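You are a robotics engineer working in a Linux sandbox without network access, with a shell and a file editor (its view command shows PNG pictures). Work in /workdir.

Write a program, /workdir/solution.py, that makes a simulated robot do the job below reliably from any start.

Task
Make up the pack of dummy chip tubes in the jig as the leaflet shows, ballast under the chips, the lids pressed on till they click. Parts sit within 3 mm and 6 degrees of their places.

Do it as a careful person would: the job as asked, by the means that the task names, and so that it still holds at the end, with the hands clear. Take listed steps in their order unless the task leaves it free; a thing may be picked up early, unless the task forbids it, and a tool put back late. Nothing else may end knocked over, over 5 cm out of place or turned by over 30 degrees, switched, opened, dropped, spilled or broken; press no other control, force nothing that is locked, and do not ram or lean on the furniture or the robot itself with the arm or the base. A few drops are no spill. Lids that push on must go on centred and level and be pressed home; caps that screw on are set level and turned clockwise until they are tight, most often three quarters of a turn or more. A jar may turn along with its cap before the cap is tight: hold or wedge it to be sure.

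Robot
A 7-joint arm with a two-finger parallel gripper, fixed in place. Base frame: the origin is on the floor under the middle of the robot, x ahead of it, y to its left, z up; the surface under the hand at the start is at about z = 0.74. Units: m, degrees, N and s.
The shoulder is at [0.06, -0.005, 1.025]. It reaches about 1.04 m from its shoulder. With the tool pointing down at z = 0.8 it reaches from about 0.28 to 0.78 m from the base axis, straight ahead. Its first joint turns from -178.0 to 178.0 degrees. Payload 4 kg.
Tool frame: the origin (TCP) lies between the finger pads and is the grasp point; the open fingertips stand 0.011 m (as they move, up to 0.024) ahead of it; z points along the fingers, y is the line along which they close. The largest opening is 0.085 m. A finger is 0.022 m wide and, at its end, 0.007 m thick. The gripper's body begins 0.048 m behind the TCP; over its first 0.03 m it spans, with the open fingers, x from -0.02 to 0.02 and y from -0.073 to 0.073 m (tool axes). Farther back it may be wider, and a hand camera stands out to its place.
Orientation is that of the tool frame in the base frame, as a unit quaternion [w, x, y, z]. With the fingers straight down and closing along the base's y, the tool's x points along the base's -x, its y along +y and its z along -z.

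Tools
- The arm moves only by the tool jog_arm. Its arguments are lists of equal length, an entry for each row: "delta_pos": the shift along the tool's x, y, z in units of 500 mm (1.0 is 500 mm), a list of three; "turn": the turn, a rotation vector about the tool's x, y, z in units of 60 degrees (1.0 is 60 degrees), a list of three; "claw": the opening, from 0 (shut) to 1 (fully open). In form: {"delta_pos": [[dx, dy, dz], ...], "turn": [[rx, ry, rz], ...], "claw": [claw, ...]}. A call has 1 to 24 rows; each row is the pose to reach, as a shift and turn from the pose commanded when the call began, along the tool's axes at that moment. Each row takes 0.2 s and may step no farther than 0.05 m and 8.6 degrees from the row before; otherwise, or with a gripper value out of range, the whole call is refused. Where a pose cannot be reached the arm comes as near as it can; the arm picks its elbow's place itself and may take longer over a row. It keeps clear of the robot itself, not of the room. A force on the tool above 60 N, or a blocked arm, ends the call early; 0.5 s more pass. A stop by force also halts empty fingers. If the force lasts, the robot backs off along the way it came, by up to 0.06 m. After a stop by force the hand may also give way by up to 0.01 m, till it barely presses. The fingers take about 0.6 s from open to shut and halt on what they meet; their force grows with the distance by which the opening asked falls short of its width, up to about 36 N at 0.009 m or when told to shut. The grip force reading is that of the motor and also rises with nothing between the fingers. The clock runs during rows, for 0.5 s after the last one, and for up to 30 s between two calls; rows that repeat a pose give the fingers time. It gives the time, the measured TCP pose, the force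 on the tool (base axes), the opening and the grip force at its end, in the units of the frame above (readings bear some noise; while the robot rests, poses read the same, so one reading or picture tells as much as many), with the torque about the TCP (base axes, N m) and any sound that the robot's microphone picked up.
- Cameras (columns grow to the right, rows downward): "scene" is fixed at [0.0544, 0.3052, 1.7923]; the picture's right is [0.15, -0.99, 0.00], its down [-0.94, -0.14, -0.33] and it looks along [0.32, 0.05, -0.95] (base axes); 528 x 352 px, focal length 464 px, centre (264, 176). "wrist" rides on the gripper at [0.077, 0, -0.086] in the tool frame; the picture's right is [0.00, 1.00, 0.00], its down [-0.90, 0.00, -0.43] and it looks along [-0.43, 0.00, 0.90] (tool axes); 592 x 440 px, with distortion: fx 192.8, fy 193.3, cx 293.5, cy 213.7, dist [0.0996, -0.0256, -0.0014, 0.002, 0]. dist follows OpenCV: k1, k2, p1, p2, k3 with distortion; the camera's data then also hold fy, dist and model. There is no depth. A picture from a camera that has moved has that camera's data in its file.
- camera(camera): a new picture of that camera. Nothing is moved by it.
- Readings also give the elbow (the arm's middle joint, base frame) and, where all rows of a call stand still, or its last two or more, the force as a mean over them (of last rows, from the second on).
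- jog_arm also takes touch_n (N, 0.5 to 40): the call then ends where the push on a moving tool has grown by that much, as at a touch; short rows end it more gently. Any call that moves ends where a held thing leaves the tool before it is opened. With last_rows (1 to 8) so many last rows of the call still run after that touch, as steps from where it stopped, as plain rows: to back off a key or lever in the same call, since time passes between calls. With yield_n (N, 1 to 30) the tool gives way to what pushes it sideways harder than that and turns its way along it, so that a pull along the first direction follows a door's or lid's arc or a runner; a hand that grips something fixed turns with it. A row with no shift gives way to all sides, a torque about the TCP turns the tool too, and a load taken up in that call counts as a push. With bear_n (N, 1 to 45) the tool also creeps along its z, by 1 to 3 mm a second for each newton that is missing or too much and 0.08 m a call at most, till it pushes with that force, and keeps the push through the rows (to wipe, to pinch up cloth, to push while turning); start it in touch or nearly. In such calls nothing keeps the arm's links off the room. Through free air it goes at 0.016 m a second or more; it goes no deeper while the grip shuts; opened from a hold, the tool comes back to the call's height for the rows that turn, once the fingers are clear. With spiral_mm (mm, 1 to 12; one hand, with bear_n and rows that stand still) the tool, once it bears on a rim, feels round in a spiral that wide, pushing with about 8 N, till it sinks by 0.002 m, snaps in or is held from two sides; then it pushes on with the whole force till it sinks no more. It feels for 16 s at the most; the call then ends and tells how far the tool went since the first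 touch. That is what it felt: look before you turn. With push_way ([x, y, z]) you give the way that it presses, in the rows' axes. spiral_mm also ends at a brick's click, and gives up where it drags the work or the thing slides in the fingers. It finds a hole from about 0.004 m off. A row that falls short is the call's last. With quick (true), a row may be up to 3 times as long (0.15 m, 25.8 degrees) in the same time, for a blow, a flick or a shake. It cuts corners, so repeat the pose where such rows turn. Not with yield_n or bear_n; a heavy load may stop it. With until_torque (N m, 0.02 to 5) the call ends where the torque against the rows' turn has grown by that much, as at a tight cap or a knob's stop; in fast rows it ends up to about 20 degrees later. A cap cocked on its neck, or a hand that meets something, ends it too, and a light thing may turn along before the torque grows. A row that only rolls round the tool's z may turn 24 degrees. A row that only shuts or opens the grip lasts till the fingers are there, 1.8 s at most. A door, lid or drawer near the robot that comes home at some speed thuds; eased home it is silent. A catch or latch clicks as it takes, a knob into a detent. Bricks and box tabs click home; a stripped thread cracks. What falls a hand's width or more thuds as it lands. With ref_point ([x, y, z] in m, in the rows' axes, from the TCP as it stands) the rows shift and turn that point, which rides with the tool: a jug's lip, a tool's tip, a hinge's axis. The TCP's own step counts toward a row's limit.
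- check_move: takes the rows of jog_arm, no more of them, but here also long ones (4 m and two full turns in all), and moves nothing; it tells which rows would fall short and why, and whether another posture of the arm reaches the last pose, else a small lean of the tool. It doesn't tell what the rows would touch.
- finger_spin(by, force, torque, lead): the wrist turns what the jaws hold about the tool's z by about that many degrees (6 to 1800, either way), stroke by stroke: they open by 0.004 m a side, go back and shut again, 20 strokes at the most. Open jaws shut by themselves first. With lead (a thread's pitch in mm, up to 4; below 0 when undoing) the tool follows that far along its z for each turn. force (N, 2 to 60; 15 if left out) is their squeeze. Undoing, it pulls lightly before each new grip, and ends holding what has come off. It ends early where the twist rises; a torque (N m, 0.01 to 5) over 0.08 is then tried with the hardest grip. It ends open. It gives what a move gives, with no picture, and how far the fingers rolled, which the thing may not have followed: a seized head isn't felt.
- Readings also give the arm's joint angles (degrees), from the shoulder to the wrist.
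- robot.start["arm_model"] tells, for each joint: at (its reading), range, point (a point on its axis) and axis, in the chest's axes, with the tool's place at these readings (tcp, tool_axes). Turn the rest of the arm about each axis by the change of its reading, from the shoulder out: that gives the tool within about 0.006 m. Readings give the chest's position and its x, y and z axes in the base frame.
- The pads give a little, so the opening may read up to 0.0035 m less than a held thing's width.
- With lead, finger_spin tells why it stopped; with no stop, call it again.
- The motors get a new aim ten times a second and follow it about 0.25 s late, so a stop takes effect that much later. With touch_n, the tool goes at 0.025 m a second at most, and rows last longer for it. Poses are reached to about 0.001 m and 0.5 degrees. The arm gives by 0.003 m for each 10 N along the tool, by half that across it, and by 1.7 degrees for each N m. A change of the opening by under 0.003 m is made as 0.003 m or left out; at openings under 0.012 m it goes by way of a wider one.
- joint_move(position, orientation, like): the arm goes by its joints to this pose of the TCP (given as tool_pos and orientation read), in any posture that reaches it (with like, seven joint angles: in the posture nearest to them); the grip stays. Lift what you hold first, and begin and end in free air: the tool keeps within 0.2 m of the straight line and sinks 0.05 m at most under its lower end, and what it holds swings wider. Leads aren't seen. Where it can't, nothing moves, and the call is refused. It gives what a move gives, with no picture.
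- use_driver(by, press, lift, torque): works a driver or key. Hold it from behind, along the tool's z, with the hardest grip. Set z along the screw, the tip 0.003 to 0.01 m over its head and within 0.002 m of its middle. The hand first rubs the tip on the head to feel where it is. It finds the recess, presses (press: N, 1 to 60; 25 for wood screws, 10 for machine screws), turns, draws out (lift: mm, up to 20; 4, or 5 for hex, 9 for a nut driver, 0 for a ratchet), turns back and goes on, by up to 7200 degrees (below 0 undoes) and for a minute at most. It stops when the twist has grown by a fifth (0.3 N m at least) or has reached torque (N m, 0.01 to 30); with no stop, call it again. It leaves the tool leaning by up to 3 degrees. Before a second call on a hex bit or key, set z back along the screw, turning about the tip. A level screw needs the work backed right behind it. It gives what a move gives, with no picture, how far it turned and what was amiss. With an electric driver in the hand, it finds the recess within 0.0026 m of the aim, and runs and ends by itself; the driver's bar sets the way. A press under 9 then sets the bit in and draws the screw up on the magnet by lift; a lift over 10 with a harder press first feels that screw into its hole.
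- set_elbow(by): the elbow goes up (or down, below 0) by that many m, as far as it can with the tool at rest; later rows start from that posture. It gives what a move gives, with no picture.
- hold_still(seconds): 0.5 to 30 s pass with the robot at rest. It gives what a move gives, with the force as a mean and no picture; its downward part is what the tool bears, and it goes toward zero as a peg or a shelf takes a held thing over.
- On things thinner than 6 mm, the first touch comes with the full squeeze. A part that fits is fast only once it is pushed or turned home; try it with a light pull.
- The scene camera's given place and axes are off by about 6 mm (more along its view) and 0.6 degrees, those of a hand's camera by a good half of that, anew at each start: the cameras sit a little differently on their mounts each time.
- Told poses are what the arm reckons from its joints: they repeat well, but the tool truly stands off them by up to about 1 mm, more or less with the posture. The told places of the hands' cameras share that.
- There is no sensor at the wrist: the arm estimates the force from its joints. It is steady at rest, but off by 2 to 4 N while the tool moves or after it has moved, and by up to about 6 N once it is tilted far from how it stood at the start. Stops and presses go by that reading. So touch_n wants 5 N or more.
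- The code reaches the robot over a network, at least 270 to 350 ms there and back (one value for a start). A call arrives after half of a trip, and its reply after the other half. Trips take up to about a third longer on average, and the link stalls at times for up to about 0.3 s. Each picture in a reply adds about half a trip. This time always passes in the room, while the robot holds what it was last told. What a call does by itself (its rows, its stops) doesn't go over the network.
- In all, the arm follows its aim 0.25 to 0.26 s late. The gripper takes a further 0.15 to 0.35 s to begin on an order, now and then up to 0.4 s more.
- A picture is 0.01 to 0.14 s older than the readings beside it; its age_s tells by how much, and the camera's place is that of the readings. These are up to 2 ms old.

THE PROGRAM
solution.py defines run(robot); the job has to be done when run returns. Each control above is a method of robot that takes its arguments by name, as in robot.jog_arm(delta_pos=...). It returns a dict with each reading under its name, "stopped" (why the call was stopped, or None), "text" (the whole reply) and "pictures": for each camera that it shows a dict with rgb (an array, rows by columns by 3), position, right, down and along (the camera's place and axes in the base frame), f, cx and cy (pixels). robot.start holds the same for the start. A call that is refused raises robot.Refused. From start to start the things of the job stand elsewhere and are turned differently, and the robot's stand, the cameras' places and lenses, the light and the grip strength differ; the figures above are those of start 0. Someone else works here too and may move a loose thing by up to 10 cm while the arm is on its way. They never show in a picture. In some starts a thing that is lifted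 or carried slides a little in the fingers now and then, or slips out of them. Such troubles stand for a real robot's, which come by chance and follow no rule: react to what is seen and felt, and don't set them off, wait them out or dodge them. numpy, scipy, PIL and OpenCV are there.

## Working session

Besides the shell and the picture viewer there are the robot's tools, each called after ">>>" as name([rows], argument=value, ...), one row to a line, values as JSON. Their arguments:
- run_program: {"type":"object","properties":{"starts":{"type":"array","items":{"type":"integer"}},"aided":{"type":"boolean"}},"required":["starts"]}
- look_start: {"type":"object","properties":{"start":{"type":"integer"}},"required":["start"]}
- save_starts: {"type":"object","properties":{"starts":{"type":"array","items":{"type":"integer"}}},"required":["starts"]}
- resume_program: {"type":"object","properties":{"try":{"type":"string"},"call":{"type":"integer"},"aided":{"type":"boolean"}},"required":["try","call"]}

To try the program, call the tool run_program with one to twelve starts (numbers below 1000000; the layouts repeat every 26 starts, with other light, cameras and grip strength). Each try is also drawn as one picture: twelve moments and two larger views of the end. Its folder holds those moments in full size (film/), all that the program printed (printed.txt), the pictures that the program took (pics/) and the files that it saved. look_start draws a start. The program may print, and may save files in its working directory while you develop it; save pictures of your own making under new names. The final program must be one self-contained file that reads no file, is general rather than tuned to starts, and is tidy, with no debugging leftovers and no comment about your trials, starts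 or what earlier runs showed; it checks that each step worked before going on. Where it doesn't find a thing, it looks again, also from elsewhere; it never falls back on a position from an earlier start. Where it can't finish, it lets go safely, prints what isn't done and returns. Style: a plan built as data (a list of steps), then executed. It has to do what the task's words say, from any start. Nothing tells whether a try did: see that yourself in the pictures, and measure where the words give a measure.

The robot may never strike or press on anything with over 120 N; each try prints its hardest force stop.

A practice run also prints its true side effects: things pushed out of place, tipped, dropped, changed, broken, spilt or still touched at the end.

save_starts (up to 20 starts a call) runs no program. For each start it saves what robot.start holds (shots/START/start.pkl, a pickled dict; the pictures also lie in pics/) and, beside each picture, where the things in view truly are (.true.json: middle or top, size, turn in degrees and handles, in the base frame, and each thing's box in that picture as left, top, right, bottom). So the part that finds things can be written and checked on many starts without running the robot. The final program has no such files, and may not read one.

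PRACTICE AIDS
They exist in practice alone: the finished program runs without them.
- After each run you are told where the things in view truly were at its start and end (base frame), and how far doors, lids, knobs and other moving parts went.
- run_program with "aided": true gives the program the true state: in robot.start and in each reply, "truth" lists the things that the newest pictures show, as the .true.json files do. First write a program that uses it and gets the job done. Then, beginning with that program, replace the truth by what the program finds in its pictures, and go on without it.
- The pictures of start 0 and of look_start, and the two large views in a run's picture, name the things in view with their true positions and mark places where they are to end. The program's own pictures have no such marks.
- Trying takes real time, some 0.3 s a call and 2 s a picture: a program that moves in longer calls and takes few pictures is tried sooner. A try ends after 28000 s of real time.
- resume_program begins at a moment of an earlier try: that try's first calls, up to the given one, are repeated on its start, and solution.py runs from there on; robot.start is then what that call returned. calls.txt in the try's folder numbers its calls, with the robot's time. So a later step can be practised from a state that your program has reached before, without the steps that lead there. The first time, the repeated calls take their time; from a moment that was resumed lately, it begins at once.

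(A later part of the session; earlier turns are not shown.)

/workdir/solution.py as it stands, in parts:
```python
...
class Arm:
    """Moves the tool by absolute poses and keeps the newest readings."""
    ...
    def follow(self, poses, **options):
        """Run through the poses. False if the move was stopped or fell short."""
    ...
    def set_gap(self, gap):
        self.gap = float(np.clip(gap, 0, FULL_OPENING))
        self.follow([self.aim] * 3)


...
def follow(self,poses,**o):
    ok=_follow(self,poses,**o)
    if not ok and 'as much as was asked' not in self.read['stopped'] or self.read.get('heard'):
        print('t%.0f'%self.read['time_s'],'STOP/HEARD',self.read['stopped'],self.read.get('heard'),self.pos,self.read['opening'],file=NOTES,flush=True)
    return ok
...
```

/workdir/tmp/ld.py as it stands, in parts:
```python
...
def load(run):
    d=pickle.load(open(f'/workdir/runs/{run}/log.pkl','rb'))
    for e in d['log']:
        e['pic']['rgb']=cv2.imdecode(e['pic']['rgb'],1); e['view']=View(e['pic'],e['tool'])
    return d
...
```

```bash
cd /workdir && grep -v ' pic ' runs/010_start0/notes.txt | awk '$2!="miss"' | cut -c1-150; grep miss runs/010_start0/notes.txt | awk 'NR<=18' | paste - - -
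```

```text
t65 grasp tube [0.437  0.4738] 30.0 0 0.063 18.2
t78 see tube 0.399 [ 0.0002 -0.0006  0.    ]
t87 held [-0.0001  0.      0.0871] 0.0452 11.5
t92 hold [ 0.7 -1.1 -0.5] 0.3754
t102 entry False [ 0.2394  0.3125 -8.8   ] [0.5, 2.0, -3.0]
t104 down False [ 0.5728  1.1343 -0.0988] [1.0, 1.6, 3.8]
t108 grasp tube [0.2417 0.4637] 30.0 0 0.063 18.2
t112 see tube 0.4195 [ 0.     -0.0002  0.    ]
t122 held [0.0001 0.     0.0868] 0.0448 10.5
t127 hold [ 0.8  -1.25 -0.5 ] 0.418
t136 entry False [ 0.3995  0.4729 -8.9995] [-0.1, 0.8, -2.1]
t138 down True [ 0.5995  0.8729 -0.1995] [-1.9, 1.1, -1.4]
t142 grasp tube [0.2329 0.6667] 30.0995 10 0.063 13.199
t147 see tube 0.3704 [ 0.0003 -0.0002  0.    ]
t156 held [-0.0125 -0.      0.0862] 0.0448 10.3
t166 grasp tube [0.2241 0.6336] 30.0 0 0.063 18.2
t169 see tube 0.3803 [0.0002 0.     0.    ]
t178 held [-0.      0.      0.0871] 0.0448 10.3
t184 hold [ 0.4 -1.2 -0.6] 0.4021
t193 entry False [ 0.5454 -0.0172 -8.599 ] [2.1, -0.6, -2.7]
t195 down False [ 1.3063  0.4988 -0.4976] [1.9, -0.2, 4.3]
t200 grasp pink sleeve [0.1895 0.3877] 30.0 0 0.069 18.2
t204 see pink sleeve 0.4543 [ 0.0008 -0.0002  0.    ]
t214 held [0.0001 0.     0.0638] 0.0505 6.1
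t219 hold [ 2.75 -1.9  -2.25] 0.5422
t219 tube [0.  0.7] 0.5423
t228 entry False [ 0.2496 -0.5009 -9.6996] [1.3, 1.1, -2.0]
t234 down True [ 0.0496 -0.2009 -0.6996] [-0.5, -0.1, 0.0]
t238 grasp green sleeve [0.199  0.5382] 30.0 0 0.069 18.2
t242 see green sleeve 0.4546 [0.0002 0.     0.    ]
t252 held [-0.0004  0.      0.0636] 0.0502 5.6
t258 hold [ 2.8 -1.4 -3.6] 0.5513
t258 tube [0.  0.8] 0.5623
t267 entry False [ 0.1825  0.4779 -9.198 ] [-0.2, -0.3, 0.0]
t272 down False [ 0.2656  0.6272 -1.8988] [-1.1, -0.6, 3.5]
t277 grasp blue sleeve [0.2908 0.3649] 30.0 0 0.069 18.2
t281 see blue sleeve 0.4889 [ 0.     -0.0002  0.    ]
t328 grasp blue sleeve [0.2582 0.4338] 30.0 0 0.069 18.2
t335 see blue sleeve 0.4769 [ 0.0004 -0.0004  0.    ]
t345 held [-0.0006  0.      0.064 ] 0.0505 5.5
t350 hold [ 2.6 -1.  -3. ] 0.5825
t350 tube [0.3 0.1] 0.5817
t359 entry False [ 0.2476 -0.6156 -9.7998] [0.1, 1.4, -0.2]
t364 down False [ 0.0968  0.0027 -1.5999] [-1.2, 0.2, 2.1]
t369 grasp ballast [0.6751 0.088 ] 30.0 0 0.057 18.2
t375 see ballast 0.389 [0.0004 0.     0.    ]
t385 held [-0.0004  0.      0.0584] 0.0388 31.5
t391 hold [-1.4  2.4 -0.8] 0.4128
t391 tube [0.2 0.4] 0.5842
t400 entry False [ 0.2391  0.2437 -8.7977] [-0.1, 1.7, -2.7]
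t403 down False [-0.4609  0.4437 57.8023] [-0.4, 2.1, -1.8]
t407 grasp ballast [0.5969 0.3078] 20.0 0 0.057 18.1
t412 see ballast 0.3294 [-0.0004  0.0004  0.    ]
t421 held [-0.0003  0.      0.0589] 0.0388 32.3
t427 hold [ 3.   0.  -4.4] 0.5306
t427 tube [-0.1  1.4] 0.605
t436 entry False [ 0.4556  0.5833 -8.5997] [0.8, 0.8, -1.3]
t438 down False [ 0.3556  0.2833 57.4003] [1.2, 0.4, -2.3]
t442 grasp ballast [0.4587 0.2498] 50.0 0 0.057 16.8356
t447 see ballast 0.3687 [0.0002 0.0002 0.    ]
t456 held [-0.0001  0.      0.059 ] 0.0384 32.2
t462 hold [ 3.2 -0.2 -5. ] 0.5445
t462 tube [-0.3  0.3] 0.551
t471 entry False [-0.1697  0.5178 -8.9002] [-0.4, 1.2, -1.7]
t473 down False [-0.0697  0.4178 56.6998] [-1.9, 2.7, -3.5]
t477 grasp chip stack [0.5929 0.069 ] 30.0 0 0.057 18.2
t483 see chip stack 0.6294 [0.0002 0.     0.    ]
t493 held [-0.0004  0.      0.0471] 0.0388 17.7
t499 hold [ 1.   1.6 -4.8] 0.5605
t499 tube [0.4 0.6] 0.5754
t508 entry False [-0.1309 -0.8229 -9.0998] [0.7, 0.5, -0.8]
t510 down False [-0.4309 -0.3229 19.1002] [0.5, -0.3, 0.7]
t514 grasp chip stack [0.6319 0.1866] 30.0 0 0.057 18.2
t520 see chip stack 0.6229 [0.0006 0.0002 0.    ]
t530 held [-0.0012  0.      0.0472] 0.0388 17.1
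t536 hold [-0.2  4.2 -4.8] 0.6144
t536 tube [0.1 0.8] 0.6322
t545 entry False [-0.0528 -0.3519 -9.2946] [-0.3, 0.1, -0.3]
t547 down False [-0.2528  0.1481 18.8054] [-0.6, 1.5, -1.2]
t551 grasp chip stack [0.4118 0.2995] 20.0 0 0.057 16.0561
t556 see chip stack 0.5557 [0.0006 0.0002 0.    ]
t566 held [-0.0001  0.      0.047 ] 0.0388 17.4
t572 hold [-0.6  4.  -4.8] 0.6188
t572 tube [-0.6  0.4] 0.5847
t581 entry False [-0.1679  0.1844 -9.1984] [-0.3, 3.4, -2.3]
t583 down False [-0.1679  0.6844 18.8016] [-0.3, 2.6, -1.1]
t587 grasp carrier [0.408 0.167] 33.7593 0 0.028 18.1624
t592 see carrier 0.7389 [ 0.0012 -0.0002  0.    ]
t603 held [-0.0004  0.037   0.039 ] 0.0099 19.6
t607 hold [ 0.6  -1.75 -0.7 ] 0.6535
t607 tube [-0.4  1.2] 0.2953
t607 tube [-0.1  1.6] 0.5551
t607 tube [-0.525  0.7  ] 0.3864
t616 entry False [-0.0568  0.1358 -9.4638] [-0.1, 1.6, 0.2]
t617 down False [0.4432 0.3358 6.0362] [0.6, -1.7, -1.7]
t621 grasp lid [0.7424 0.1337] 30.0 0 0.07 18.2
t627 see lid 0.5951 [-0.0004 -0.0004  0.    ]
t640 held [-0.0006  0.      0.0249] 0.0513 18.4
t646 hold [-0.8  1.2 -0.6] 0.5752
t646 tube [0.2 0.6] 0.6478
t655 entry False [ 0.7437  0.0746 -9.3987] [0.5, 2.8, 1.3]
t656 down True [0.8437 0.0746 0.8013] [-0.4, -1.3, -0.2]
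t668 STOP/HEARD stopped in row 24: the force on the tool changed by as much as was asked; the commanded pose now lies on the row's line, as far along 
t668 press snap [0.0007 0.0009 0.0001] [-0.9, 1.1, 1.4]
t671 grasp lid [ 0.6685 -0.0344] 30.0 0 0.07 18.2
t677 see lid 0.5376 [-0.0004 -0.0002  0.    ]
t689 held [0.0001 0.     0.0233] 0.0509 18.3
t695 hold [-1.6  0.4  2.4] 0.6406
t695 tube [0.1 1.4] 0.6756
t704 entry False [ 0.0646 -0.6717 -9.499 ] [0.5, 0.6, -0.4]
t706 down True [ 0.6646 -0.0717  1.301 ] [-0.8, 2.0, -0.4]
t719 STOP/HEARD stopped in row 24: the force on the tool changed by as much as was asked; the commanded pose now lies on the row's line, as far along 
t719 press snap [ 0.0007  0.0009 -0.0001] [-1.5, -0.3, 1.7]
t721 grasp lid [0.8199 0.2188] 30.1491 20 0.07 12.1985
t726 see lid 0.6104 [-0.0006 -0.0004  0.    ]
t738 held [-0.0053  0.      0.026 ] 0.0513 17.9
t749 grasp lid [0.705  0.1812] 30.0 0 0.07 18.2
t753 see lid 0.6112 [0.0004 0.001  0.    ]
t765 held [-0.0005  0.      0.0246] 0.0513 18.1
t771 hold [-1.6 -0.2  2.8] 0.7348
t771 tube [-0.6  0.7] 0.679
t780 entry False [ 0.8516  0.4872 -8.9014] [0.8, 0.6, -1.2]
t782 down True [0.8138 0.4963 0.8995] [-1.1, 0.8, -0.2]
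t794 STOP/HEARD stopped in row 24: the force on the tool changed by as much as was asked; the commanded pose now lies on the row's line, as far along 
t794 press snap [ 0.0016  0.001  -0.0001] [-1.6, -0.3, 2.1]
t96 miss [ 0.1606 -0.5125 -5.3   ]	t98 miss [-0.3394  0.3875 -3.2   ]	t99 miss [-0.4394  0.1875 -0.3   ]
t130 miss [-0.2995  0.5271 -4.7005]	t132 miss [ 0.5005  0.0271 -4.0005]	t133 miss [ 0.0005 -0.4729 -0.1005]
t187 miss [-0.4121 -0.0437 -4.7008]	t189 miss [ 0.0879 -0.1437 -3.7008]	t191 miss [ 0.0879  0.0563 -0.4008]
t222 miss [ 0.1504 -0.0991 -4.7004]	t224 miss [-0.0496 -0.4991 -4.0004]	t225 miss [-0.3496  0.6009  0.0996]
t261 miss [ 0.4344 -0.3272 -5.3012]	t262 miss [-0.4651  0.4733 -3.4012]	t264 miss [-0.2651 -0.7267 -0.4012]
t353 miss [-0.1476 -0.2844 -5.0002]	t355 miss [-0.3476 -0.2844 -3.9002]	t356 miss [ 0.4524  0.7156 -0.2002]
```

View /workdir/runs/010_start3/film.png

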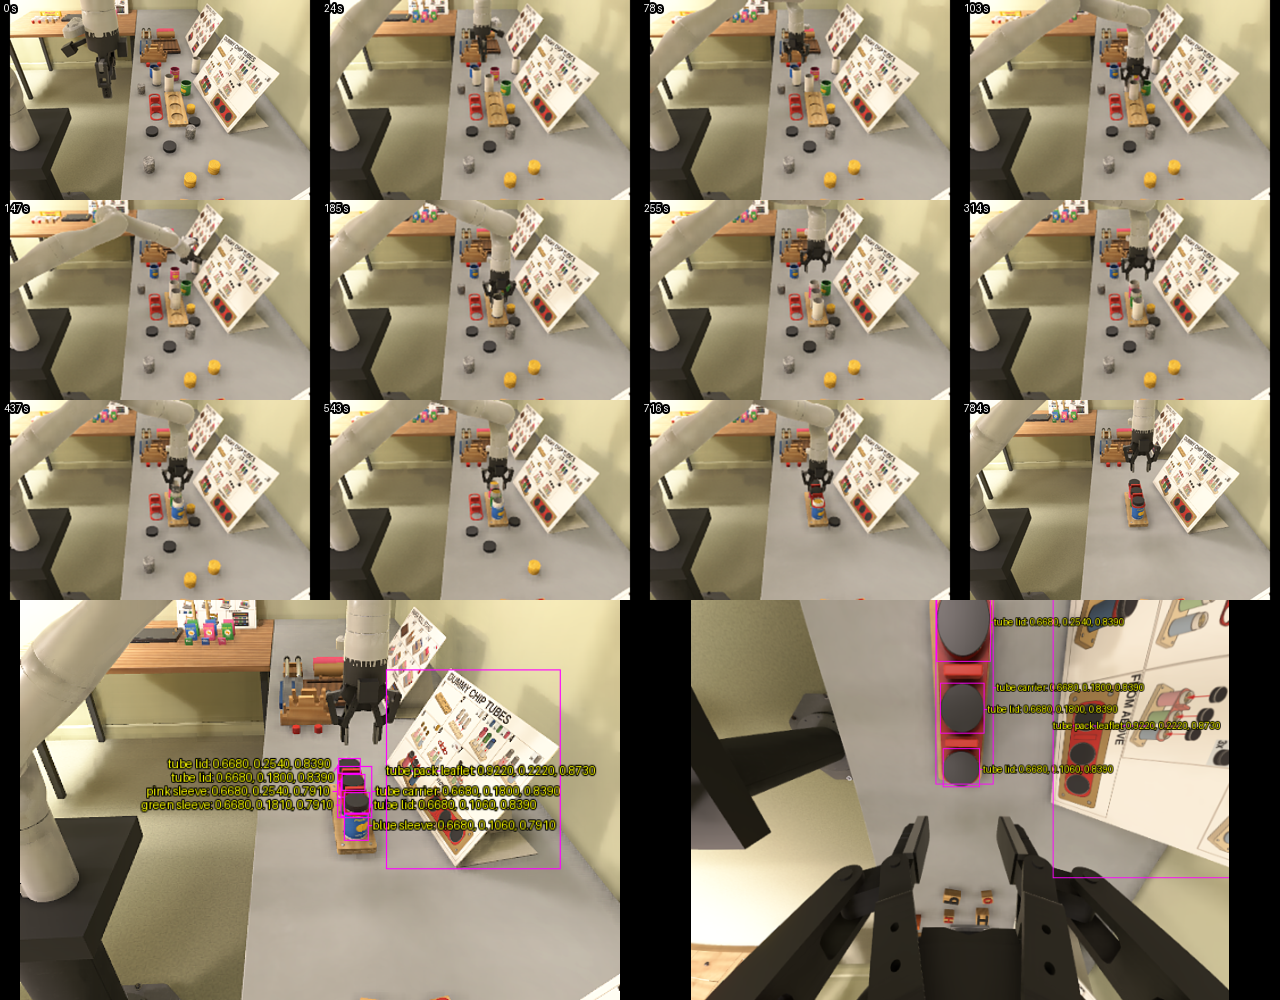

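```bash
cd /workdir; cat > tmp/ev.sh <<'E'
# summary of events per run dir
for d in "$@"; do echo "== $d: $(tr '\n' ';' < $d/printed.txt | cut -c1-400)"; grep -a STOP $d/notes.txt | grep -av 'as much as was asked' | cut -c1-220; done
E
```

```text
(no output)
```

>>> run_program(starts=[1,2,4,6,8,9], aided=true)

```text
start 1: the program ran to its end; ended at 1001 s after 470 calls; force stops 0; side effects: none; picture: runs/011_start1/film.png
truly, at the start (base frame, m): plain tube middle [0.643, 0.492, 0.787], turned 16.0 degrees; pink sleeve middle [0.584, 0.584, 0.774], turned -66.0 degrees; ballast weight middle [0.462, -0.214, 0.765], turned -158.0 degrees; fake chip stack middle [0.406, 0.018, 0.758], turned 71.0 degrees; plain tube middle [0.488, 0.364, 0.787], turned 12.0 degrees; green sleeve middle [0.511, 0.451, 0.774], turned 15.0 degrees; ballast weight middle [0.58, -0.026, 0.765], turned -47.0 degrees; fake chip stack middle [0.643, 0.092, 0.758], turned 54.0 degrees; plain tube middle [0.631, 0.331, 0.787], turned 135.0 degrees; blue sleeve middle [0.437, 0.546, 0.774], turned -5.0 degrees; ballast weight middle [0.63, 0.205, 0.765], turned 13.0 degrees; fake chip stack middle [0.4, -0.111, 0.758], turned -136.0 degrees; tube carrier middle [0.473, 0.208, 0.754], turned 78.0 degrees; tube lid middle [0.386, -0.192, 0.748], turned -9.0 degrees; tube lid middle [0.609, -0.097, 0.748], turned 91.0 degrees; tube lid middle [0.757, -0.233, 0.748], turned 74.0 degrees
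truly, at the end (base frame, m): pink sleeve middle [0.568, 0.255, 0.791], turned -72.0 degrees; green sleeve middle [0.568, 0.18, 0.791], turned 34.0 degrees; blue sleeve middle [0.568, 0.106, 0.791], turned 7.0 degrees; tube carrier middle [0.568, 0.18, 0.839], turned 90.0 degrees; tube lid middle [0.568, 0.181, 0.839], turned 78.0 degrees; tube lid middle [0.568, 0.255, 0.839], turned 160.0 degrees; tube lid middle [0.568, 0.106, 0.839], turned 150.0 degrees; tube pack leaflet middle [0.839, 0.166, 0.873], turned -82.0 degrees
the tube does not go into its place
the arm was stopped: stopped in row 5: the held thing left the tool; the commanded pose is now the measured one
the fingers missed the ballast

start 2: the program ran to its end; ended at 789 s after 369 calls; force stops 0; side effects: none; picture: runs/011_start2/film.png
truly, at the start (base frame, m): plain tube middle [0.445, 0.43, 0.787], turned 117.0 degrees; pink sleeve middle [0.413, 0.525, 0.774], turned 18.0 degrees; ballast weight middle [0.683, 0.062, 0.765], turned 1.0 degrees; fake chip stack middle [0.604, -0.109, 0.758], turned -39.0 degrees; plain tube middle [0.742, 0.644, 0.787], turned -149.0 degrees; green sleeve middle [0.763, 0.506, 0.774], turned 4.0 degrees; ballast weight middle [0.653, 0.183, 0.765], turned 173.0 degrees; fake chip stack middle [0.404, 0.288, 0.758], turned 27.0 degrees; plain tube middle [0.539, 0.461, 0.787], turned -76.0 degrees; blue sleeve middle [0.572, 0.618, 0.774], turned -73.0 degrees; ballast weight middle [0.522, 0.076, 0.765], turned 79.0 degrees; fake chip stack middle [0.54, -0.033, 0.758], turned -2.0 degrees; tube carrier middle [0.486, 0.267, 0.754], turned -96.0 degrees; tube lid middle [0.461, -0.098, 0.748], turned 104.0 degrees; tube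 lid middle [0.41, 0.003, 0.748], turned 175.0 degrees; tube lid middle [0.769, -0.092, 0.748], turned -81.0 degrees
truly, at the end (base frame, m): pink sleeve middle [0.568, 0.354, 0.791], turned 26.0 degrees; green sleeve middle [0.568, 0.281, 0.791], turned 31.0 degrees; blue sleeve middle [0.568, 0.207, 0.791], turned -60.0 degrees; tube carrier middle [0.567, 0.28, 0.839], turned -90.0 degrees; tube lid middle [0.568, 0.28, 0.839], turned 175.0 degrees; tube lid middle [0.568, 0.354, 0.839], turned -126.0 degrees; tube lid middle [0.568, 0.206, 0.839], turned 7.0 degrees; tube pack leaflet middle [0.839, 0.239, 0.873], turned -95.0 degrees

start 4: the program ran to its end; ended at 287 s after 150 calls; force stops 0; side effects: none; picture: runs/011_start4/film.png
truly, at the start (base frame, m): plain tube middle [0.644, 0.312, 0.787], turned -85.0 degrees; pink sleeve middle [0.411, 0.533, 0.774], turned 143.0 degrees; ballast weight middle [0.413, 0.073, 0.765], turned 96.0 degrees; fake chip stack middle [0.454, -0.014, 0.758], turned -73.0 degrees; plain tube middle [0.573, 0.528, 0.787], turned 146.0 degrees; green sleeve middle [0.442, 0.435, 0.774], turned 12.0 degrees; ballast weight middle [0.765, -0.145, 0.765], turned 110.0 degrees; fake chip stack middle [0.464, -0.181, 0.758], turned 85.0 degrees; plain tube middle [0.659, 0.436, 0.787], turned -175.0 degrees; blue sleeve middle [0.433, 0.639, 0.774], turned -109.0 degrees; ballast weight middle [0.508, -0.105, 0.765], turned -178.0 degrees; fake chip stack middle [0.379, 0.213, 0.758], turned -172.0 degrees; tube carrier middle [0.47, 0.267, 0.754], turned -96.0 degrees; tube lid middle [0.489, 0.088, 0.748], turned -39.0 degrees; tube lid middle [0.639, 0.188, 0.748], turned -129.0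 degrees; tube lid middle [0.692, -0.073, 0.748], turned 84.0 degrees
truly, at the end (base frame, m): plain tube middle [0.644, 0.312, 0.787], turned -85.0 degrees; pink sleeve middle [0.411, 0.533, 0.774], turned 143.0 degrees; ballast weight middle [0.413, 0.073, 0.765], turned 96.0 degrees; fake chip stack middle [0.454, -0.014, 0.758], turned -73.0 degrees; plain tube middle [0.573, 0.528, 0.787], turned 146.0 degrees; green sleeve middle [0.442, 0.435, 0.774], turned 12.0 degrees; fake chip stack middle [0.464, -0.181, 0.758], turned 85.0 degrees; plain tube middle [0.659, 0.436, 0.787], turned -175.0 degrees; blue sleeve middle [0.433, 0.639, 0.774], turned -109.0 degrees; ballast weight middle [0.508, -0.105, 0.765], turned -178.0 degrees; fake chip stack middle [0.379, 0.213, 0.758], turned -172.0 degrees; tube carrier middle [0.47, 0.267, 0.754], turned -96.0 degrees; tube lid middle [0.489, 0.088, 0.748], turned -39.0 degrees; tube lid middle [0.639, 0.188, 0.748], turned -129.0 degrees; tube pack leaflet middle [0.833, 0.32, 0.873], turned -91.0 degrees
the tube is not where it was
the fingers missed the tube
the fingers missed the tube
the tube is not where it was

start 6: the program ran to its end; ended at 716 s after 347 calls; force stops 0; side effects: none; picture: runs/011_start6/film.png
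truly, at the start (base frame, m): plain tube middle [0.723, 0.556, 0.787], turned 84.0 degrees; pink sleeve middle [0.5, 0.375, 0.774], turned 86.0 degrees; ballast weight middle [0.401, -0.058, 0.765], turned -103.0 degrees; fake chip stack middle [0.738, -0.112, 0.758], turned -87.0 degrees; plain tube middle [0.587, 0.393, 0.787], turned 126.0 degrees; green sleeve middle [0.671, 0.189, 0.774], turned -149.0 degrees; ballast weight middle [0.44, 0.036, 0.765], turned 66.0 degrees; fake chip stack middle [0.491, -0.065, 0.758], turned -108.0 degrees; plain tube middle [0.407, 0.547, 0.787], turned -87.0 degrees; blue sleeve middle [0.401, 0.415, 0.774], turned -179.0 degrees; ballast weight middle [0.623, -0.021, 0.765], turned -4.0 degrees; fake chip stack middle [0.573, -0.115, 0.758], turned -136.0 degrees; tube carrier middle [0.413, 0.209, 0.754], turned -90.0 degrees; tube lid middle [0.413, -0.209, 0.748], turned -111.0 degrees; tube lid middle [0.494, -0.193, 0.748], turned 88.0 degrees; tube lid middle [0.494, 0.127, 0.748], turned 43.0 degrees
truly, at the end (base frame, m): pink sleeve middle [0.568, 0.255, 0.791], turned 109.0 degrees; green sleeve middle [0.568, 0.181, 0.791], turned -104.0 degrees; blue sleeve middle [0.568, 0.107, 0.791], turned -166.0 degrees; tube carrier middle [0.568, 0.179, 0.839], turned -90.0 degrees; tube lid middle [0.568, 0.181, 0.839], turned -24.0 degrees; tube lid middle [0.568, 0.254, 0.839], turned 169.0 degrees; tube lid middle [0.568, 0.106, 0.839], turned 67.0 degrees; tube pack leaflet middle [0.84, 0.214, 0.873], turned -89.0 degrees

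start 8: the program ran to its end; ended at 727 s after 346 calls; force stops 0; side effects: none; picture: runs/011_start8/film.png
truly, at the start (base frame, m): plain tube middle [0.662, 0.439, 0.787], turned 62.0 degrees; pink sleeve middle [0.635, 0.314, 0.774], turned 24.0 degrees; ballast weight middle [0.509, -0.034, 0.765], turned -91.0 degrees; fake chip stack middle [0.756, -0.31, 0.758], turned 10.0 degrees; plain tube middle [0.707, 0.171, 0.787], turned 96.0 degrees; green sleeve middle [0.517, 0.341, 0.774], turned 40.0 degrees; ballast weight middle [0.712, -0.065, 0.765], turned 172.0 degrees; fake chip stack middle [0.458, -0.135, 0.758], turned -109.0 degrees; plain tube middle [0.685, 0.033, 0.787], turned 23.0 degrees; blue sleeve middle [0.488, 0.494, 0.774], turned -8.0 degrees; ballast weight middle [0.589, -0.021, 0.765], turned 151.0 degrees; fake chip stack middle [0.68, -0.201, 0.758], turned -174.0 degrees; tube carrier middle [0.534, 0.126, 0.754], turned -88.0 degrees; tube lid middle [0.637, -0.099, 0.748], turned 62.0 degrees; tube lid middle [0.562, -0.249, 0.748], turned -76.0 degrees; tube lid middle [0.547, -0.143, 0.748], turned -68.0 degrees
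truly, at the end (base frame, m): pink sleeve middle [0.618, 0.204, 0.791], turned 57.0 degrees; green sleeve middle [0.618, 0.131, 0.791], turned 67.0 degrees; blue sleeve middle [0.618, 0.056, 0.791], turned 7.0 degrees; tube carrier middle [0.618, 0.129, 0.839], turned -90.0 degrees; tube lid middle [0.618, 0.056, 0.839], turned 130.0 degrees; tube lid middle [0.618, 0.13, 0.839], turned 8.0 degrees; tube lid middle [0.618, 0.204, 0.839], turned 7.0 degrees; tube pack leaflet middle [0.885, 0.145, 0.873], turned -86.0 degrees

start 9: the program ran to its end; ended at 739 s after 357 calls; force stops 0; side effects: tubes green broken; picture: runs/011_start9/film.png
truly, at the start (base frame, m): plain tube middle [0.742, 0.433, 0.787], turned 170.0 degrees; pink sleeve middle [0.635, 0.161, 0.774], turned -137.0 degrees; ballast weight middle [0.378, 0.054, 0.765], turned 52.0 degrees; fake chip stack middle [0.534, -0.041, 0.758], turned -114.0 degrees; plain tube middle [0.633, 0.465, 0.787], turned 171.0 degrees; green sleeve middle [0.536, 0.285, 0.774], turned 78.0 degrees; ballast weight middle [0.484, -0.113, 0.765], turned 136.0 degrees; fake chip stack middle [0.398, -0.026, 0.758], turned 164.0 degrees; plain tube middle [0.651, 0.073, 0.787], turned 102.0 degrees; blue sleeve middle [0.422, 0.39, 0.774], turned -35.0 degrees; ballast weight middle [0.607, -0.016, 0.765], turned -58.0 degrees; fake chip stack middle [0.465, -0.234, 0.758], turned -57.0 degrees; tube carrier middle [0.456, 0.171, 0.754], turned 92.0 degrees; tube lid middle [0.363, -0.206, 0.748], turned 123.0 degrees; tube lid middle [0.655, -0.129, 0.748], turned 156.0 degrees; tube lid middle [0.806, -0.187, 0.748], turned 93.0 degrees
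truly, at the end (base frame, m): pink sleeve middle [0.568, 0.203, 0.791], turned -56.0 degrees; plain tube middle [0.567, 0.131, 0.795], turned -166.0 degrees; green sleeve middle [0.536, 0.285, 0.774], turned 79.0 degrees; blue sleeve middle [0.567, 0.056, 0.791], turned -18.0 degrees; tube carrier middle [0.568, 0.13, 0.839], turned 90.0 degrees; tube lid middle [0.567, 0.131, 0.839], turned -146.0 degrees; tube lid middle [0.568, 0.204, 0.839], turned -124.0 degrees; tube lid middle [0.567, 0.056, 0.839], turned 166.0 degrees; tube pack leaflet middle [0.827, 0.144, 0.873], turned -99.0 degrees
```

```bash
cd /workdir; sh tmp/ev.sh runs/011_*
```

```text
== runs/011_start1: the tube does not go into its place;the arm was stopped: stopped in row 5: the held thing left the tool; the commanded pose is now the measured one;the fingers missed the ballast;
t243 STOP/HEARD stopped in row 5: the held thing left the tool; the commanded pose is now the measured one None [0.4249 0.4003 0.9241] 0.0407
== runs/011_start2: 
== runs/011_start4: the tube is not where it was;the fingers missed the tube;the fingers missed the tube;the tube is not where it was;
== runs/011_start6: 
== runs/011_start8: 
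== runs/011_start9: 
t271 STOP/HEARD stopped in row 3: the held thing left the tool; the commanded pose is now the measured one crack [0.5354 0.2842 0.8039] 0.0504
```

```bash
cd /workdir; echo S9; awk '{t=substr($1,2)+0} t>=245 && t<=300' runs/011_start9/notes.txt | grep -v miss | cut -c1-170;  grep -a "held \[" runs/011_start9/notes.txt | sed -n 1,9p; echo S1; awk '{t=substr($1,2)+0} t>=60 && t<=310' runs/011_start1/notes.txt | grep -v miss| cut -c1-150; echo S4; grep -v survey runs/011_start4/notes.txt | cut -c1-150
```

```text
S9
t248 entry False [ 0.3145  0.2573 -8.6993] [1.1, -0.5, 1.7]
t253 down False [ 0.8045  0.8475 -0.7989] [-0.2, -0.4, 5.2]
t258 pic 37 do
t258 grasp green sleeve [0.5353 0.285 ] 40.0 0 0.069 18.1
t261 pic 38 grab
t261 see green sleeve 0.5157 [ 0.0001 -0.0007  0.    ]
t271 STOP/HEARD stopped in row 3: the held thing left the tool; the commanded pose is now the measured one crack [0.5354 0.2842 0.8039] 0.0504
t271 held [0.0002 0.     0.0639] 0.0504 0.0
t271 pic 39 grab
t275 pic 40 insert
t275 hold [ 6.2  6.3 -2.6] 0.1781
t275 tube [0.  0.8] 0.5531
t284 entry False [ 0.0839 -0.2553 -8.5999] [1.5, -0.7, 1.2]
t289 down False [-0.6065 -0.1457 -4.6001] [2.3, 0.1, 1.4]
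t293 pic 41 do
t293 grasp blue sleeve [0.422  0.3905] 30.0 0 0.069 18.2
t297 pic 42 grab
t297 see blue sleeve 0.5064 [ 0.0002 -0.0012  0.    ]
t89 held [-0.      0.      0.0875] 0.0439 18.3
t121 held [-0.0129  0.      0.0862] 0.0439 19.8
t143 held [-0.0004  0.      0.0873] 0.0445 21.0
t176 held [-0.0366  0.      0.077 ] 0.0448 21.6
t199 held [-0.      0.      0.0867] 0.0448 23.1
t234 held [0.     0.     0.0637] 0.05 7.3
t271 held [0.0002 0.     0.0639] 0.0504 0.0
t307 held [-0.0004  0.      0.0641] 0.05 9.7
t346 held [0.0003 0.     0.0592] 0.0389 32.9
S1
t60 pic 13 survey
t64 pic 14 survey
t67 pic 15 survey
t67 grasp tube [0.4862 0.3644] 30.0 0 0.063 18.2
t82 pic 16 grab
t82 see tube 0.3611 [ 0.0016 -0.002   0.    ]
t91 held [-0.0003  0.      0.0872] 0.0443 12.1
t91 pic 17 grab
t95 pic 18 insert
t95 hold [-0.2  5.  -1. ] 0.3836
t105 entry True [ 0.5966 -0.6322 -3.8013] [0.7, -0.5, 2.3]
t105 down True [ 0.5966 -0.6322  5.1987] [0.7, -0.5, 2.3]
t108 pic 19 insert
t108 hold [ 0.   4.8 -1. ] 0.3927
t118 entry True [ 0.5966 -0.3322 -0.5013] [0.9, -0.1, 2.2]
t118 down True [ 0.5966 -0.3322  8.4987] [0.9, -0.1, 2.2]
t121 pic 20 insert
t121 hold [ 0.35  8.   -1.25] 0.4429
t130 entry True [ 0.3966  0.0678 -0.2013] [-0.8, -1.3, 2.0]
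t130 down True [0.3966 0.0678 8.7987] [-0.8, -1.3, 2.0]
t133 pic 21 insert
t133 hold [ 0.6  7.8 -1.4] 0.4263
t142 entry True [ 0.2966 -0.3322 -0.5013] [0.2, -1.0, 3.2]
t142 down True [ 0.2966 -0.3322  8.4987] [0.2, -1.0, 3.2]
t146 pic 22 set_down
t157 pic 23 survey
t160 pic 24 survey
t164 pic 25 survey
t167 pic 26 survey
t170 pic 27 survey
t174 pic 28 survey
t177 pic 29 survey
t181 pic 30 survey
t184 pic 31 survey
t188 pic 32 survey
t188 grasp tube [0.6314 0.3304] 30.0 0 0.063 18.2
t200 pic 33 grab
t200 see tube 0.3591 [-0.0012 -0.0014  0.    ]
t209 held [-0.0006  0.      0.0874] 0.0443 11.9
t209 pic 34 grab
t213 pic 35 insert
t213 hold [ 1.35 -1.25 -0.45] 0.4368
t223 entry False [ 0.2186 -0.4702 -8.7968] [0.9, -1.1, 2.0]
t224 down False [ 0.8422 -0.1994 -0.0001] [-1.1, -2.7, 8.1]
t228 pic 36 do
t228 grasp tube [0.4246 0.4016] 30.0 0 0.063 18.2
t232 pic 37 grab
t232 see tube 0.3723 [ 0.001  -0.0018  0.    ]
t241 held [-0.0005  0.      0.087 ] 0.0443 11.8
t241 pic 38 grab
t243 STOP/HEARD stopped in row 5: the held thing left the tool; the commanded pose is now the measured one None [0.4249 0.4003 0.9241] 0.0407
t247 pic 39 survey
t251 pic 40 survey
t254 pic 41 survey
t258 pic 42 survey
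t261 pic 43 survey
t265 pic 44 survey
t268 pic 45 survey
t272 pic 46 survey
t275 pic 47 survey
t279 pic 48 survey
t279 grasp tube [0.4248 0.3998] 30.0 0 0.063 18.2
t291 pic 49 grab
t291 see tube 0.3468 [0.0006 0.0004 0.    ]
t299 held [-0.0007  0.      0.0868] 0.0443 10.0
t299 pic 50 grab
t305 pic 51 insert
t305 hold [ 0.6 -0.8 -0.4] 0.4332
S4
t5 pic 0 find_jig
t10 pic 1 find_jig
t13 pic 2 find_jig
t17 pic 3 find_jig
t20 pic 4 find_jig
t24 pic 5 find_jig
t31 pic 6 find_jig
t38 pic 7 find_jig
t41 pic 8 find_jig
t44 pic 9 find_jig
t47 pic 10 find_jig
t52 pic 11 find_jig
t87 grasp tube [0.6446 0.3119] 30.0 0 0.063 18.2
t101 pic 22 grab
t101 see tube 0.0 [0. 0. 0.]
t135 grasp tube [0.644  0.3121] 30.0 0 0.063 18.2
t146 pic 33 grab
t146 see tube 0.6563 [-0.0004  0.0008  0.    ]
t188 grasp tube [0.644  0.3115] 30.0 0 0.063 18.2
t200 pic 44 grab
t200 see tube 0.4341 [0.     0.0004 0.    ]
t238 grasp tube [0.644  0.3117] 30.0 0 0.063 18.2
t250 pic 55 grab
t250 see tube 0.0 [0. 0. 0.]
```

```bash
cd /workdir; head -c 1500 runs/011_start4/calls.txt; python3 - <<'E'
import pickle,numpy as np
for s in range(26):
    st=pickle.load(open(f'/workdir/shots/{s}/start.pkl','rb')); print(s,np.round(st['tool_pos'],2),st['joint angles'],np.round(st['orientation'],2))
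print([ (j['range']) for j in st['arm_model']['joints']] if 'joints' in st['arm_model'] else st['arm_model'])
E
for d in runs/010_* runs/011_*; do echo $d $(grep -a "held \[" $d/notes.txt | awk '{print $NF}'); done
```

```text
1 1.6 s jog_arm
2 4.3 s jog_arm
3 5.3 s jog_arm
4 5.7 s camera
5 7.4 s jog_arm
6 9.9 s jog_arm
7 10.4 s camera
8 13.3 s jog_arm
9 13.7 s camera
10 16.6 s jog_arm
11 17.0 s camera
12 19.5 s jog_arm
13 19.9 s camera
14 24.1 s jog_arm
15 24.5 s camera
16 26.5 s jog_arm
17 30.8 s jog_arm
18 31.2 s camera
19 34.8 s jog_arm
20 38.0 s jog_arm
21 38.4 s camera
22 41.2 s jog_arm
23 41.6 s camera
24 44.4 s jog_arm
25 44.9 s camera
26 47.4 s jog_arm
27 47.8 s camera
28 51.9 s jog_arm
29 52.2 s camera
30 58.5 s jog_arm
31 58.9 s camera
32 62.0 s jog_arm
33 62.4 s camera
34 65.5 s jog_arm
35 65.8 s camera
36 68.3 s jog_arm
37 68.7 s camera
38 70.1 s jog_arm
39 70.5 s camera
40 74.3 s jog_arm
41 74.7 s camera
42 77.7 s jog_arm
43 78.1 s camera
44 81.2 s jog_arm
45 81.5 s camera
46 84.6 s jog_arm
47 85.0 s camera
48 86.7 s jog_arm
49 87.0 s camera
50 100.6 s jog_arm
51 101.0 s camera
52 103.2 s jog_arm
53 105.9 s jog_arm
54 106.3 s camera
55 109.4 s jog_arm
56 109.8 s camera
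57 112.8 s jog_arm
58 113.3 s camera
59 116.6 s jog_arm
60 117.1 s camera
61 119.0 s jog_arm
62 119.5 s camera
63 123.3 s jog_arm
64 123.6 s camera
65 126.7 s jog_arm
66 127.0 s camera
67 130.1 s jog_arm
68 130.5 s camera
69 132.9 s jog_arm
70 133.3 s camera
71 134.7 s jog_arm
72 135.1 s camera
73 146.0 s jog_arm
74 146.4 s camera
75 147.9 s jog_arm
76 151.5 s jog_arm
77 153.0 s jog_arm
78 154.9 s jog_arm
79 156.7 s jog_arm
80 159.7 s jog_arm
81 160.1 s camera
82 163.1 s jog_arm
83 163.5 s camera
84 166.7 s jog_arm
85 10 [0.47 0.21 1.02] [4.5, 25.9, -35.8, 82.7, 15.2, 76.3, 138.9] [0. 0. 1. 0.]
1 [ 0.5  -0.22  0.99] [-4.5, 29.3, 35.0, 82.8, -17.0, 73.2, -139.0] [0. 0. 1. 0.]
2 [0.45 0.11 1.07] [-27.6, 24.3, -65.3, 86.8, 22.1, 83.0, 141.6] [0. 0. 1. 0.]
3 [ 0.44 -0.14  1.08] [1.9, 13.9, 28.9, 85.7, -6.6, 82.1, -152.6] [ 0. -0.  1. -0.]
4 [ 0.47 -0.01  1.02] [-47.9, 40.4, -84.8, 90.9, 40.4, 85.9, 141.2] [0. 0. 1. 0.]
5 [0.3  0.31 1.05] [47.7, 12.8, -5.2, 92.1, 1.2, 75.2, 126.9] [0. 0. 1. 0.]
6 [ 0.43 -0.2   1.09] [-0.9, 16.8, 39.1, 82.0, -10.6, 84.8, -140.5] [0. 0. 1. 0.]
7 [0.48 0.25 1.06] [16.7, 27.0, -23.3, 70.1, 10.3, 84.9, 141.4] [0. 0. 1. 0.]
8 [ 0.48 -0.09  1.06] [14.0, 17.7, 36.3, 85.3, -10.5, 80.4, -157.4] [0. 0. 1. 0.]
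9 [ 0.54 -0.07  1.02] [18.1, 28.7, 43.8, 79.9, -19.8, 79.1, -154.2] [0. 0. 1. 0.]
10 [ 0.49 -0.07  1.09] [11.0, 18.2, 29.9, 78.8, -9.0, 85.4, -161.6] [0. 0. 1. 0.]
11 [ 0.5  -0.01  0.98] [31.8, 26.7, 49.8, 92.8, -21.4, 70.5, -157.8] [0. 0. 1. 0.]
12 [0.34 0.29 1.06] [44.2, 13.2, -3.1, 87.9, 0.7, 78.9, 132.7] [0. 0. 1. 0.]
13 [0.54 0.04 1.  ] [-25.8, 35.7, -53.5, 80.7, 28.7, 77.8, 151.6] [0. 0. 1. 0.]
14 [0.5  0.08 1.02] [-23.1, 29.2, -52.7, 84.9, 23.5, 77.4, 148.8] [0. 0. 1. 0.]
15 [0.21 0.37 1.02] [66.5, 13.7, -0.8, 94.9, 0.1, 71.4, 112.7] [-0.  0.  1.  0.]
16 [0.43 0.11 1.09] [-19.2, 14.8, -46.1, 86.3, 10.6, 83.3, 152.7] [0. 0. 1. 0.]
17 [0.45 0.11 1.06] [-28.4, 24.4, -65.1, 87.6, 22.3, 82.2, 142.2] [0. 0. 1. 0.]
18 [ 0.38 -0.29  1.04] [-34.8, 17.5, 9.3, 86.3, -2.9, 76.5, -135.8] [0. 0. 1. 0.]
19 [0.48 0.25 1.07] [17.1, 26.7, -22.7, 68.7, 10.0, 86.4, 141.8] [0. 0. 1. 0.]
20 [ 0.42 -0.26  1.09] [-16.6, 18.7, 27.8, 77.8, -8.6, 85.6, -136.2] [0. 0. 1. 0.]
21 [0.19 0.39 1.08] [71.3, 13.7, -0.2, 83.7, 0.0, 82.6, 108.6] [0. 0. 1. 0.]
22 [0.25 0.39 1.06] [62.6, 16.7, -1.4, 83.7, 0.4, 79.6, 116.0] [0. 0. 1. 0.]
23 [ 0.54 -0.02  0.98] [25.6, 30.9, 44.8, 84.9, -22.2, 73.3, -158.5] [0. 0. 1. 0.]
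24 [0.32 0.33 1.08] [50.4, 15.0, -1.5, 82.3, 0.4, 82.6, 128.1] [0. 0. 1. 0.]
25 [ 0.44 -0.13  1.05] [6.2, 14.3, 31.8, 91.9, -7.7, 76.1, -153.5] [-0.  0.  1.  0.]
{'at': [6.15, 14.25, 31.76, 91.86, -7.68, 76.14, -153.5], 'range': [[-175.0, 175.0], [-126.0, 126.0], [-175.0, 175.0], [2.0, 145.0], [-175.0, 175.0], [-117.0, 117.0], [-175.0, 175.0]], 'point': [[0.06, 0.0, -0.1284], [0.0606, -0.0053, 0.0], [0.1127, -0.0061, 0.2039], [0.1669, 0.0052, 0.407], [0.3503, -0.0799, 0.356], [0.4423, -0.1259, 0.3305], [0.4422, -0.1256, 0.1631]], 'axis': [[0.0, 0.0, 1.0], [-0.1072, 0.9942, 0.0], [-0.2447, -0.0264, -0.9692], [0.4161, 0.9, -0.1296], [-0.8673, 0.4357, 0.2407], [0.4489, 0.8936, 0.0001], [0.0009, -0.0006, 1.0]], 'slides': [False, False, False, False, False, False, False], 'tcp': [0.4421, -0.1256, 0.021], 'tool_axes': [[-1.0, 0.003, 0.0009], [0.003, 1.0, 0.0006], [-0.0009, 0.0006, -1.0]]}
runs/010_start0 11.5 10.5 10.3 10.3 6.1 5.6 5.5 31.5 32.3 32.2 17.7 17.1 17.4 19.6 18.4 18.3 17.9 18.1
runs/010_start3 12.7 12.5 12.6 13.1 6.2 4.1 4.9 5.4 5.0 3.4 27.5 30.0 31.3 18.9 19.4 18.9 19.7 22.5 19.1 19.6 19.4
runs/011_start1 12.1 11.9 11.8 10.0 12.1 11.9 5.2 6.3 4.9 5.3 29.0 29.1 28.6 17.9 18.4 18.4 20.1 19.1 19.4 18.3 18.4
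runs/011_start2 17.6 14.6 15.1 18.3 7.0 7.5 6.4 9.3 8.7 33.0 34.4 31.8 17.8 18.4 18.5 27.0 20.5 19.4 18.9 19.5
runs/011_start4
runs/011_start6 14.7 11.2 13.5 15.1 6.4 6.6 5.0 35.0 31.9 35.8 18.3 19.4 19.0 21.4 19.1 19.6 19.2 19.5
runs/011_start8 16.2 15.9 16.7 20.0 5.5 7.2 7.6 39.5 38.3 36.9 17.0 17.3 17.2 17.0 29.2 17.8 17.9 17.6
runs/011_start9 18.3 19.8 21.0 21.6 23.1 7.3 0.0 9.7 32.9 36.4 34.4 17.8 18.4 18.7 21.0 19.5 18.5 19.0 18.9
```

View /workdir/runs/011_start4/film.png

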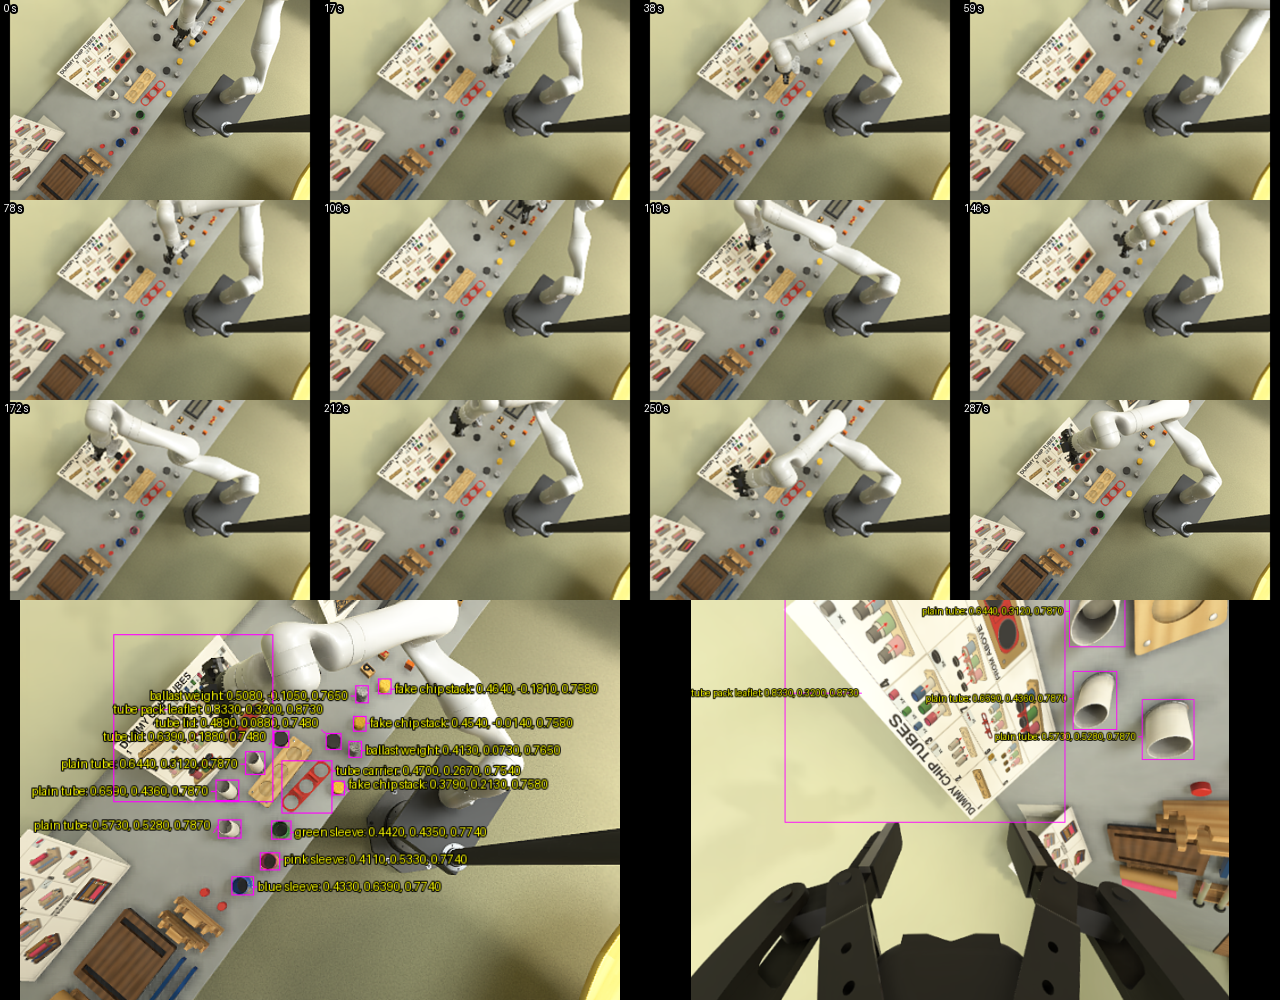

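```bash
cd /workdir; awk '$2>222 && $2<237' runs/011_start9/calls.txt; awk '$2>80 && $2<90' runs/011_start9/calls.txt; cat src/[a-y]_*.py > solution.py; cat >> solution.py <<'E'

def run(robot):
    arm=Arm(robot); arm.gap=arm.read['opening']; print('start',arm.pos,arm.gap)
    w0=0.051 if arm.gap>0.066 else 0.045
    for d in (0,0.5,1,1.5,2,2.5,3,3.5,4,4.5,5,6,7,8,10,14):
        arm.set_gap(w0+0.005); o=arm.read['opening']
        arm.set_gap(w0-d/1000); a=(arm.read['opening'],arm.read['gripper_force'])
        arm.follow([arm.aim]*4); b=(arm.read['opening'],arm.read['gripper_force'])
        print(d,o,a,b,arm.heard,arm.read['stopped'])
        if arm.heard: break
E
```

```text
109 224.2 s jog_arm
110 224.6 s camera
111 226.0 s jog_arm
112 230.4 s jog_arm
113 231.7 s jog_arm
114 233.5 s jog_arm
115 233.8 s camera
37 80.1 s camera
38 81.5 s jog_arm
39 85.1 s jog_arm
40 86.3 s jog_arm
41 88.6 s jog_arm
42 88.9 s camera
```

>>> resume_program(try="011_start9", call=113)

```text
start 9: the program ran to its end; ended at 279 s after 27 calls; force stops 0; side effects: tubes pink broken; tubes pink is still touched; picture: runs/012_start9/film.png
truly, at the start (base frame, m): plain tube middle [0.742, 0.433, 0.787], turned 170.0 degrees; pink sleeve middle [0.635, 0.161, 0.774], turned -137.0 degrees; ballast weight middle [0.378, 0.054, 0.765], turned 52.0 degrees; fake chip stack middle [0.534, -0.041, 0.758], turned -114.0 degrees; plain tube middle [0.633, 0.465, 0.787], turned 171.0 degrees; green sleeve middle [0.536, 0.285, 0.774], turned 78.0 degrees; ballast weight middle [0.484, -0.113, 0.765], turned 136.0 degrees; fake chip stack middle [0.398, -0.026, 0.758], turned 164.0 degrees; plain tube middle [0.651, 0.073, 0.787], turned 102.0 degrees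; blue sleeve middle [0.422, 0.39, 0.774], turned -35.0 degrees; ballast weight middle [0.607, -0.016, 0.765], turned -58.0 degrees; fake chip stack middle [0.465, -0.234, 0.758], turned -57.0 degrees; tube carrier middle [0.456, 0.171, 0.754], turned 92.0 degrees; tube lid middle [0.363, -0.206, 0.748], turned 123.0 degrees; tube lid middle [0.655, -0.129, 0.748], turned 156.0 degrees; tube lid middle [0.806, -0.187, 0.748], turned 93.0 degrees
truly, at the end (base frame, m): plain tube middle [0.567, 0.056, 0.795], turned -163.0 degrees; pink sleeve middle [0.635, 0.161, 0.774], turned -138.0 degrees; fake chip stack middle [0.534, -0.041, 0.758], turned -114.0 degrees; plain tube middle [0.567, 0.13, 0.795], turned -166.0 degrees; green sleeve middle [0.536, 0.285, 0.774], turned 78.0 degrees; ballast weight middle [0.484, -0.113, 0.765], turned 136.0 degrees; fake chip stack middle [0.398, -0.026, 0.758], turned 164.0 degrees; plain tube middle [0.568, 0.204, 0.795], turned 156.0 degrees; blue sleeve middle [0.422, 0.39, 0.774], turned -35.0 degrees; ballast weight middle [0.607, -0.016, 0.765], turned -58.0 degrees; fake chip stack middle [0.465, -0.234, 0.758], turned -57.0 degrees; tube carrier middle [0.456, 0.171, 0.754], turned 92.0 degrees; tube lid middle [0.363, -0.206, 0.748], turned 123.0 degrees; tube lid middle [0.655, -0.129, 0.748], turned 156.0 degrees; tube lid middle [0.806, -0.187, 0.748], turned 93.0 degrees; tube pack leaflet middle [0.827, 0.144, 0.873], turned -99.0 degrees
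start [0.6353 0.1609 0.8034] 0.0688
0 0.056 (0.0508, 0.2) (0.0508, 0.0)  None
0.5 0.056 (0.0508, 0.1) (0.0508, 0.0)  None
1 0.056 (0.0504, 2.0) (0.0504, 2.0)  None
1.5 0.0563 (0.0504, 3.0) (0.0504, 3.0)  None
2 0.056 (0.0488, 0.1) (0.0488, 0.0)  None
2.5 0.0556 (0.0488, 0.1) (0.0488, 0.2)  None
3 0.056 (0.0484, 2.2) (0.0484, 2.0)  None
3.5 0.0563 (0.0484, 3.2) (0.0484, 3.3)  None
4 0.056 (0.0504, 3.0) (0.0475, 1.5) crack None
```

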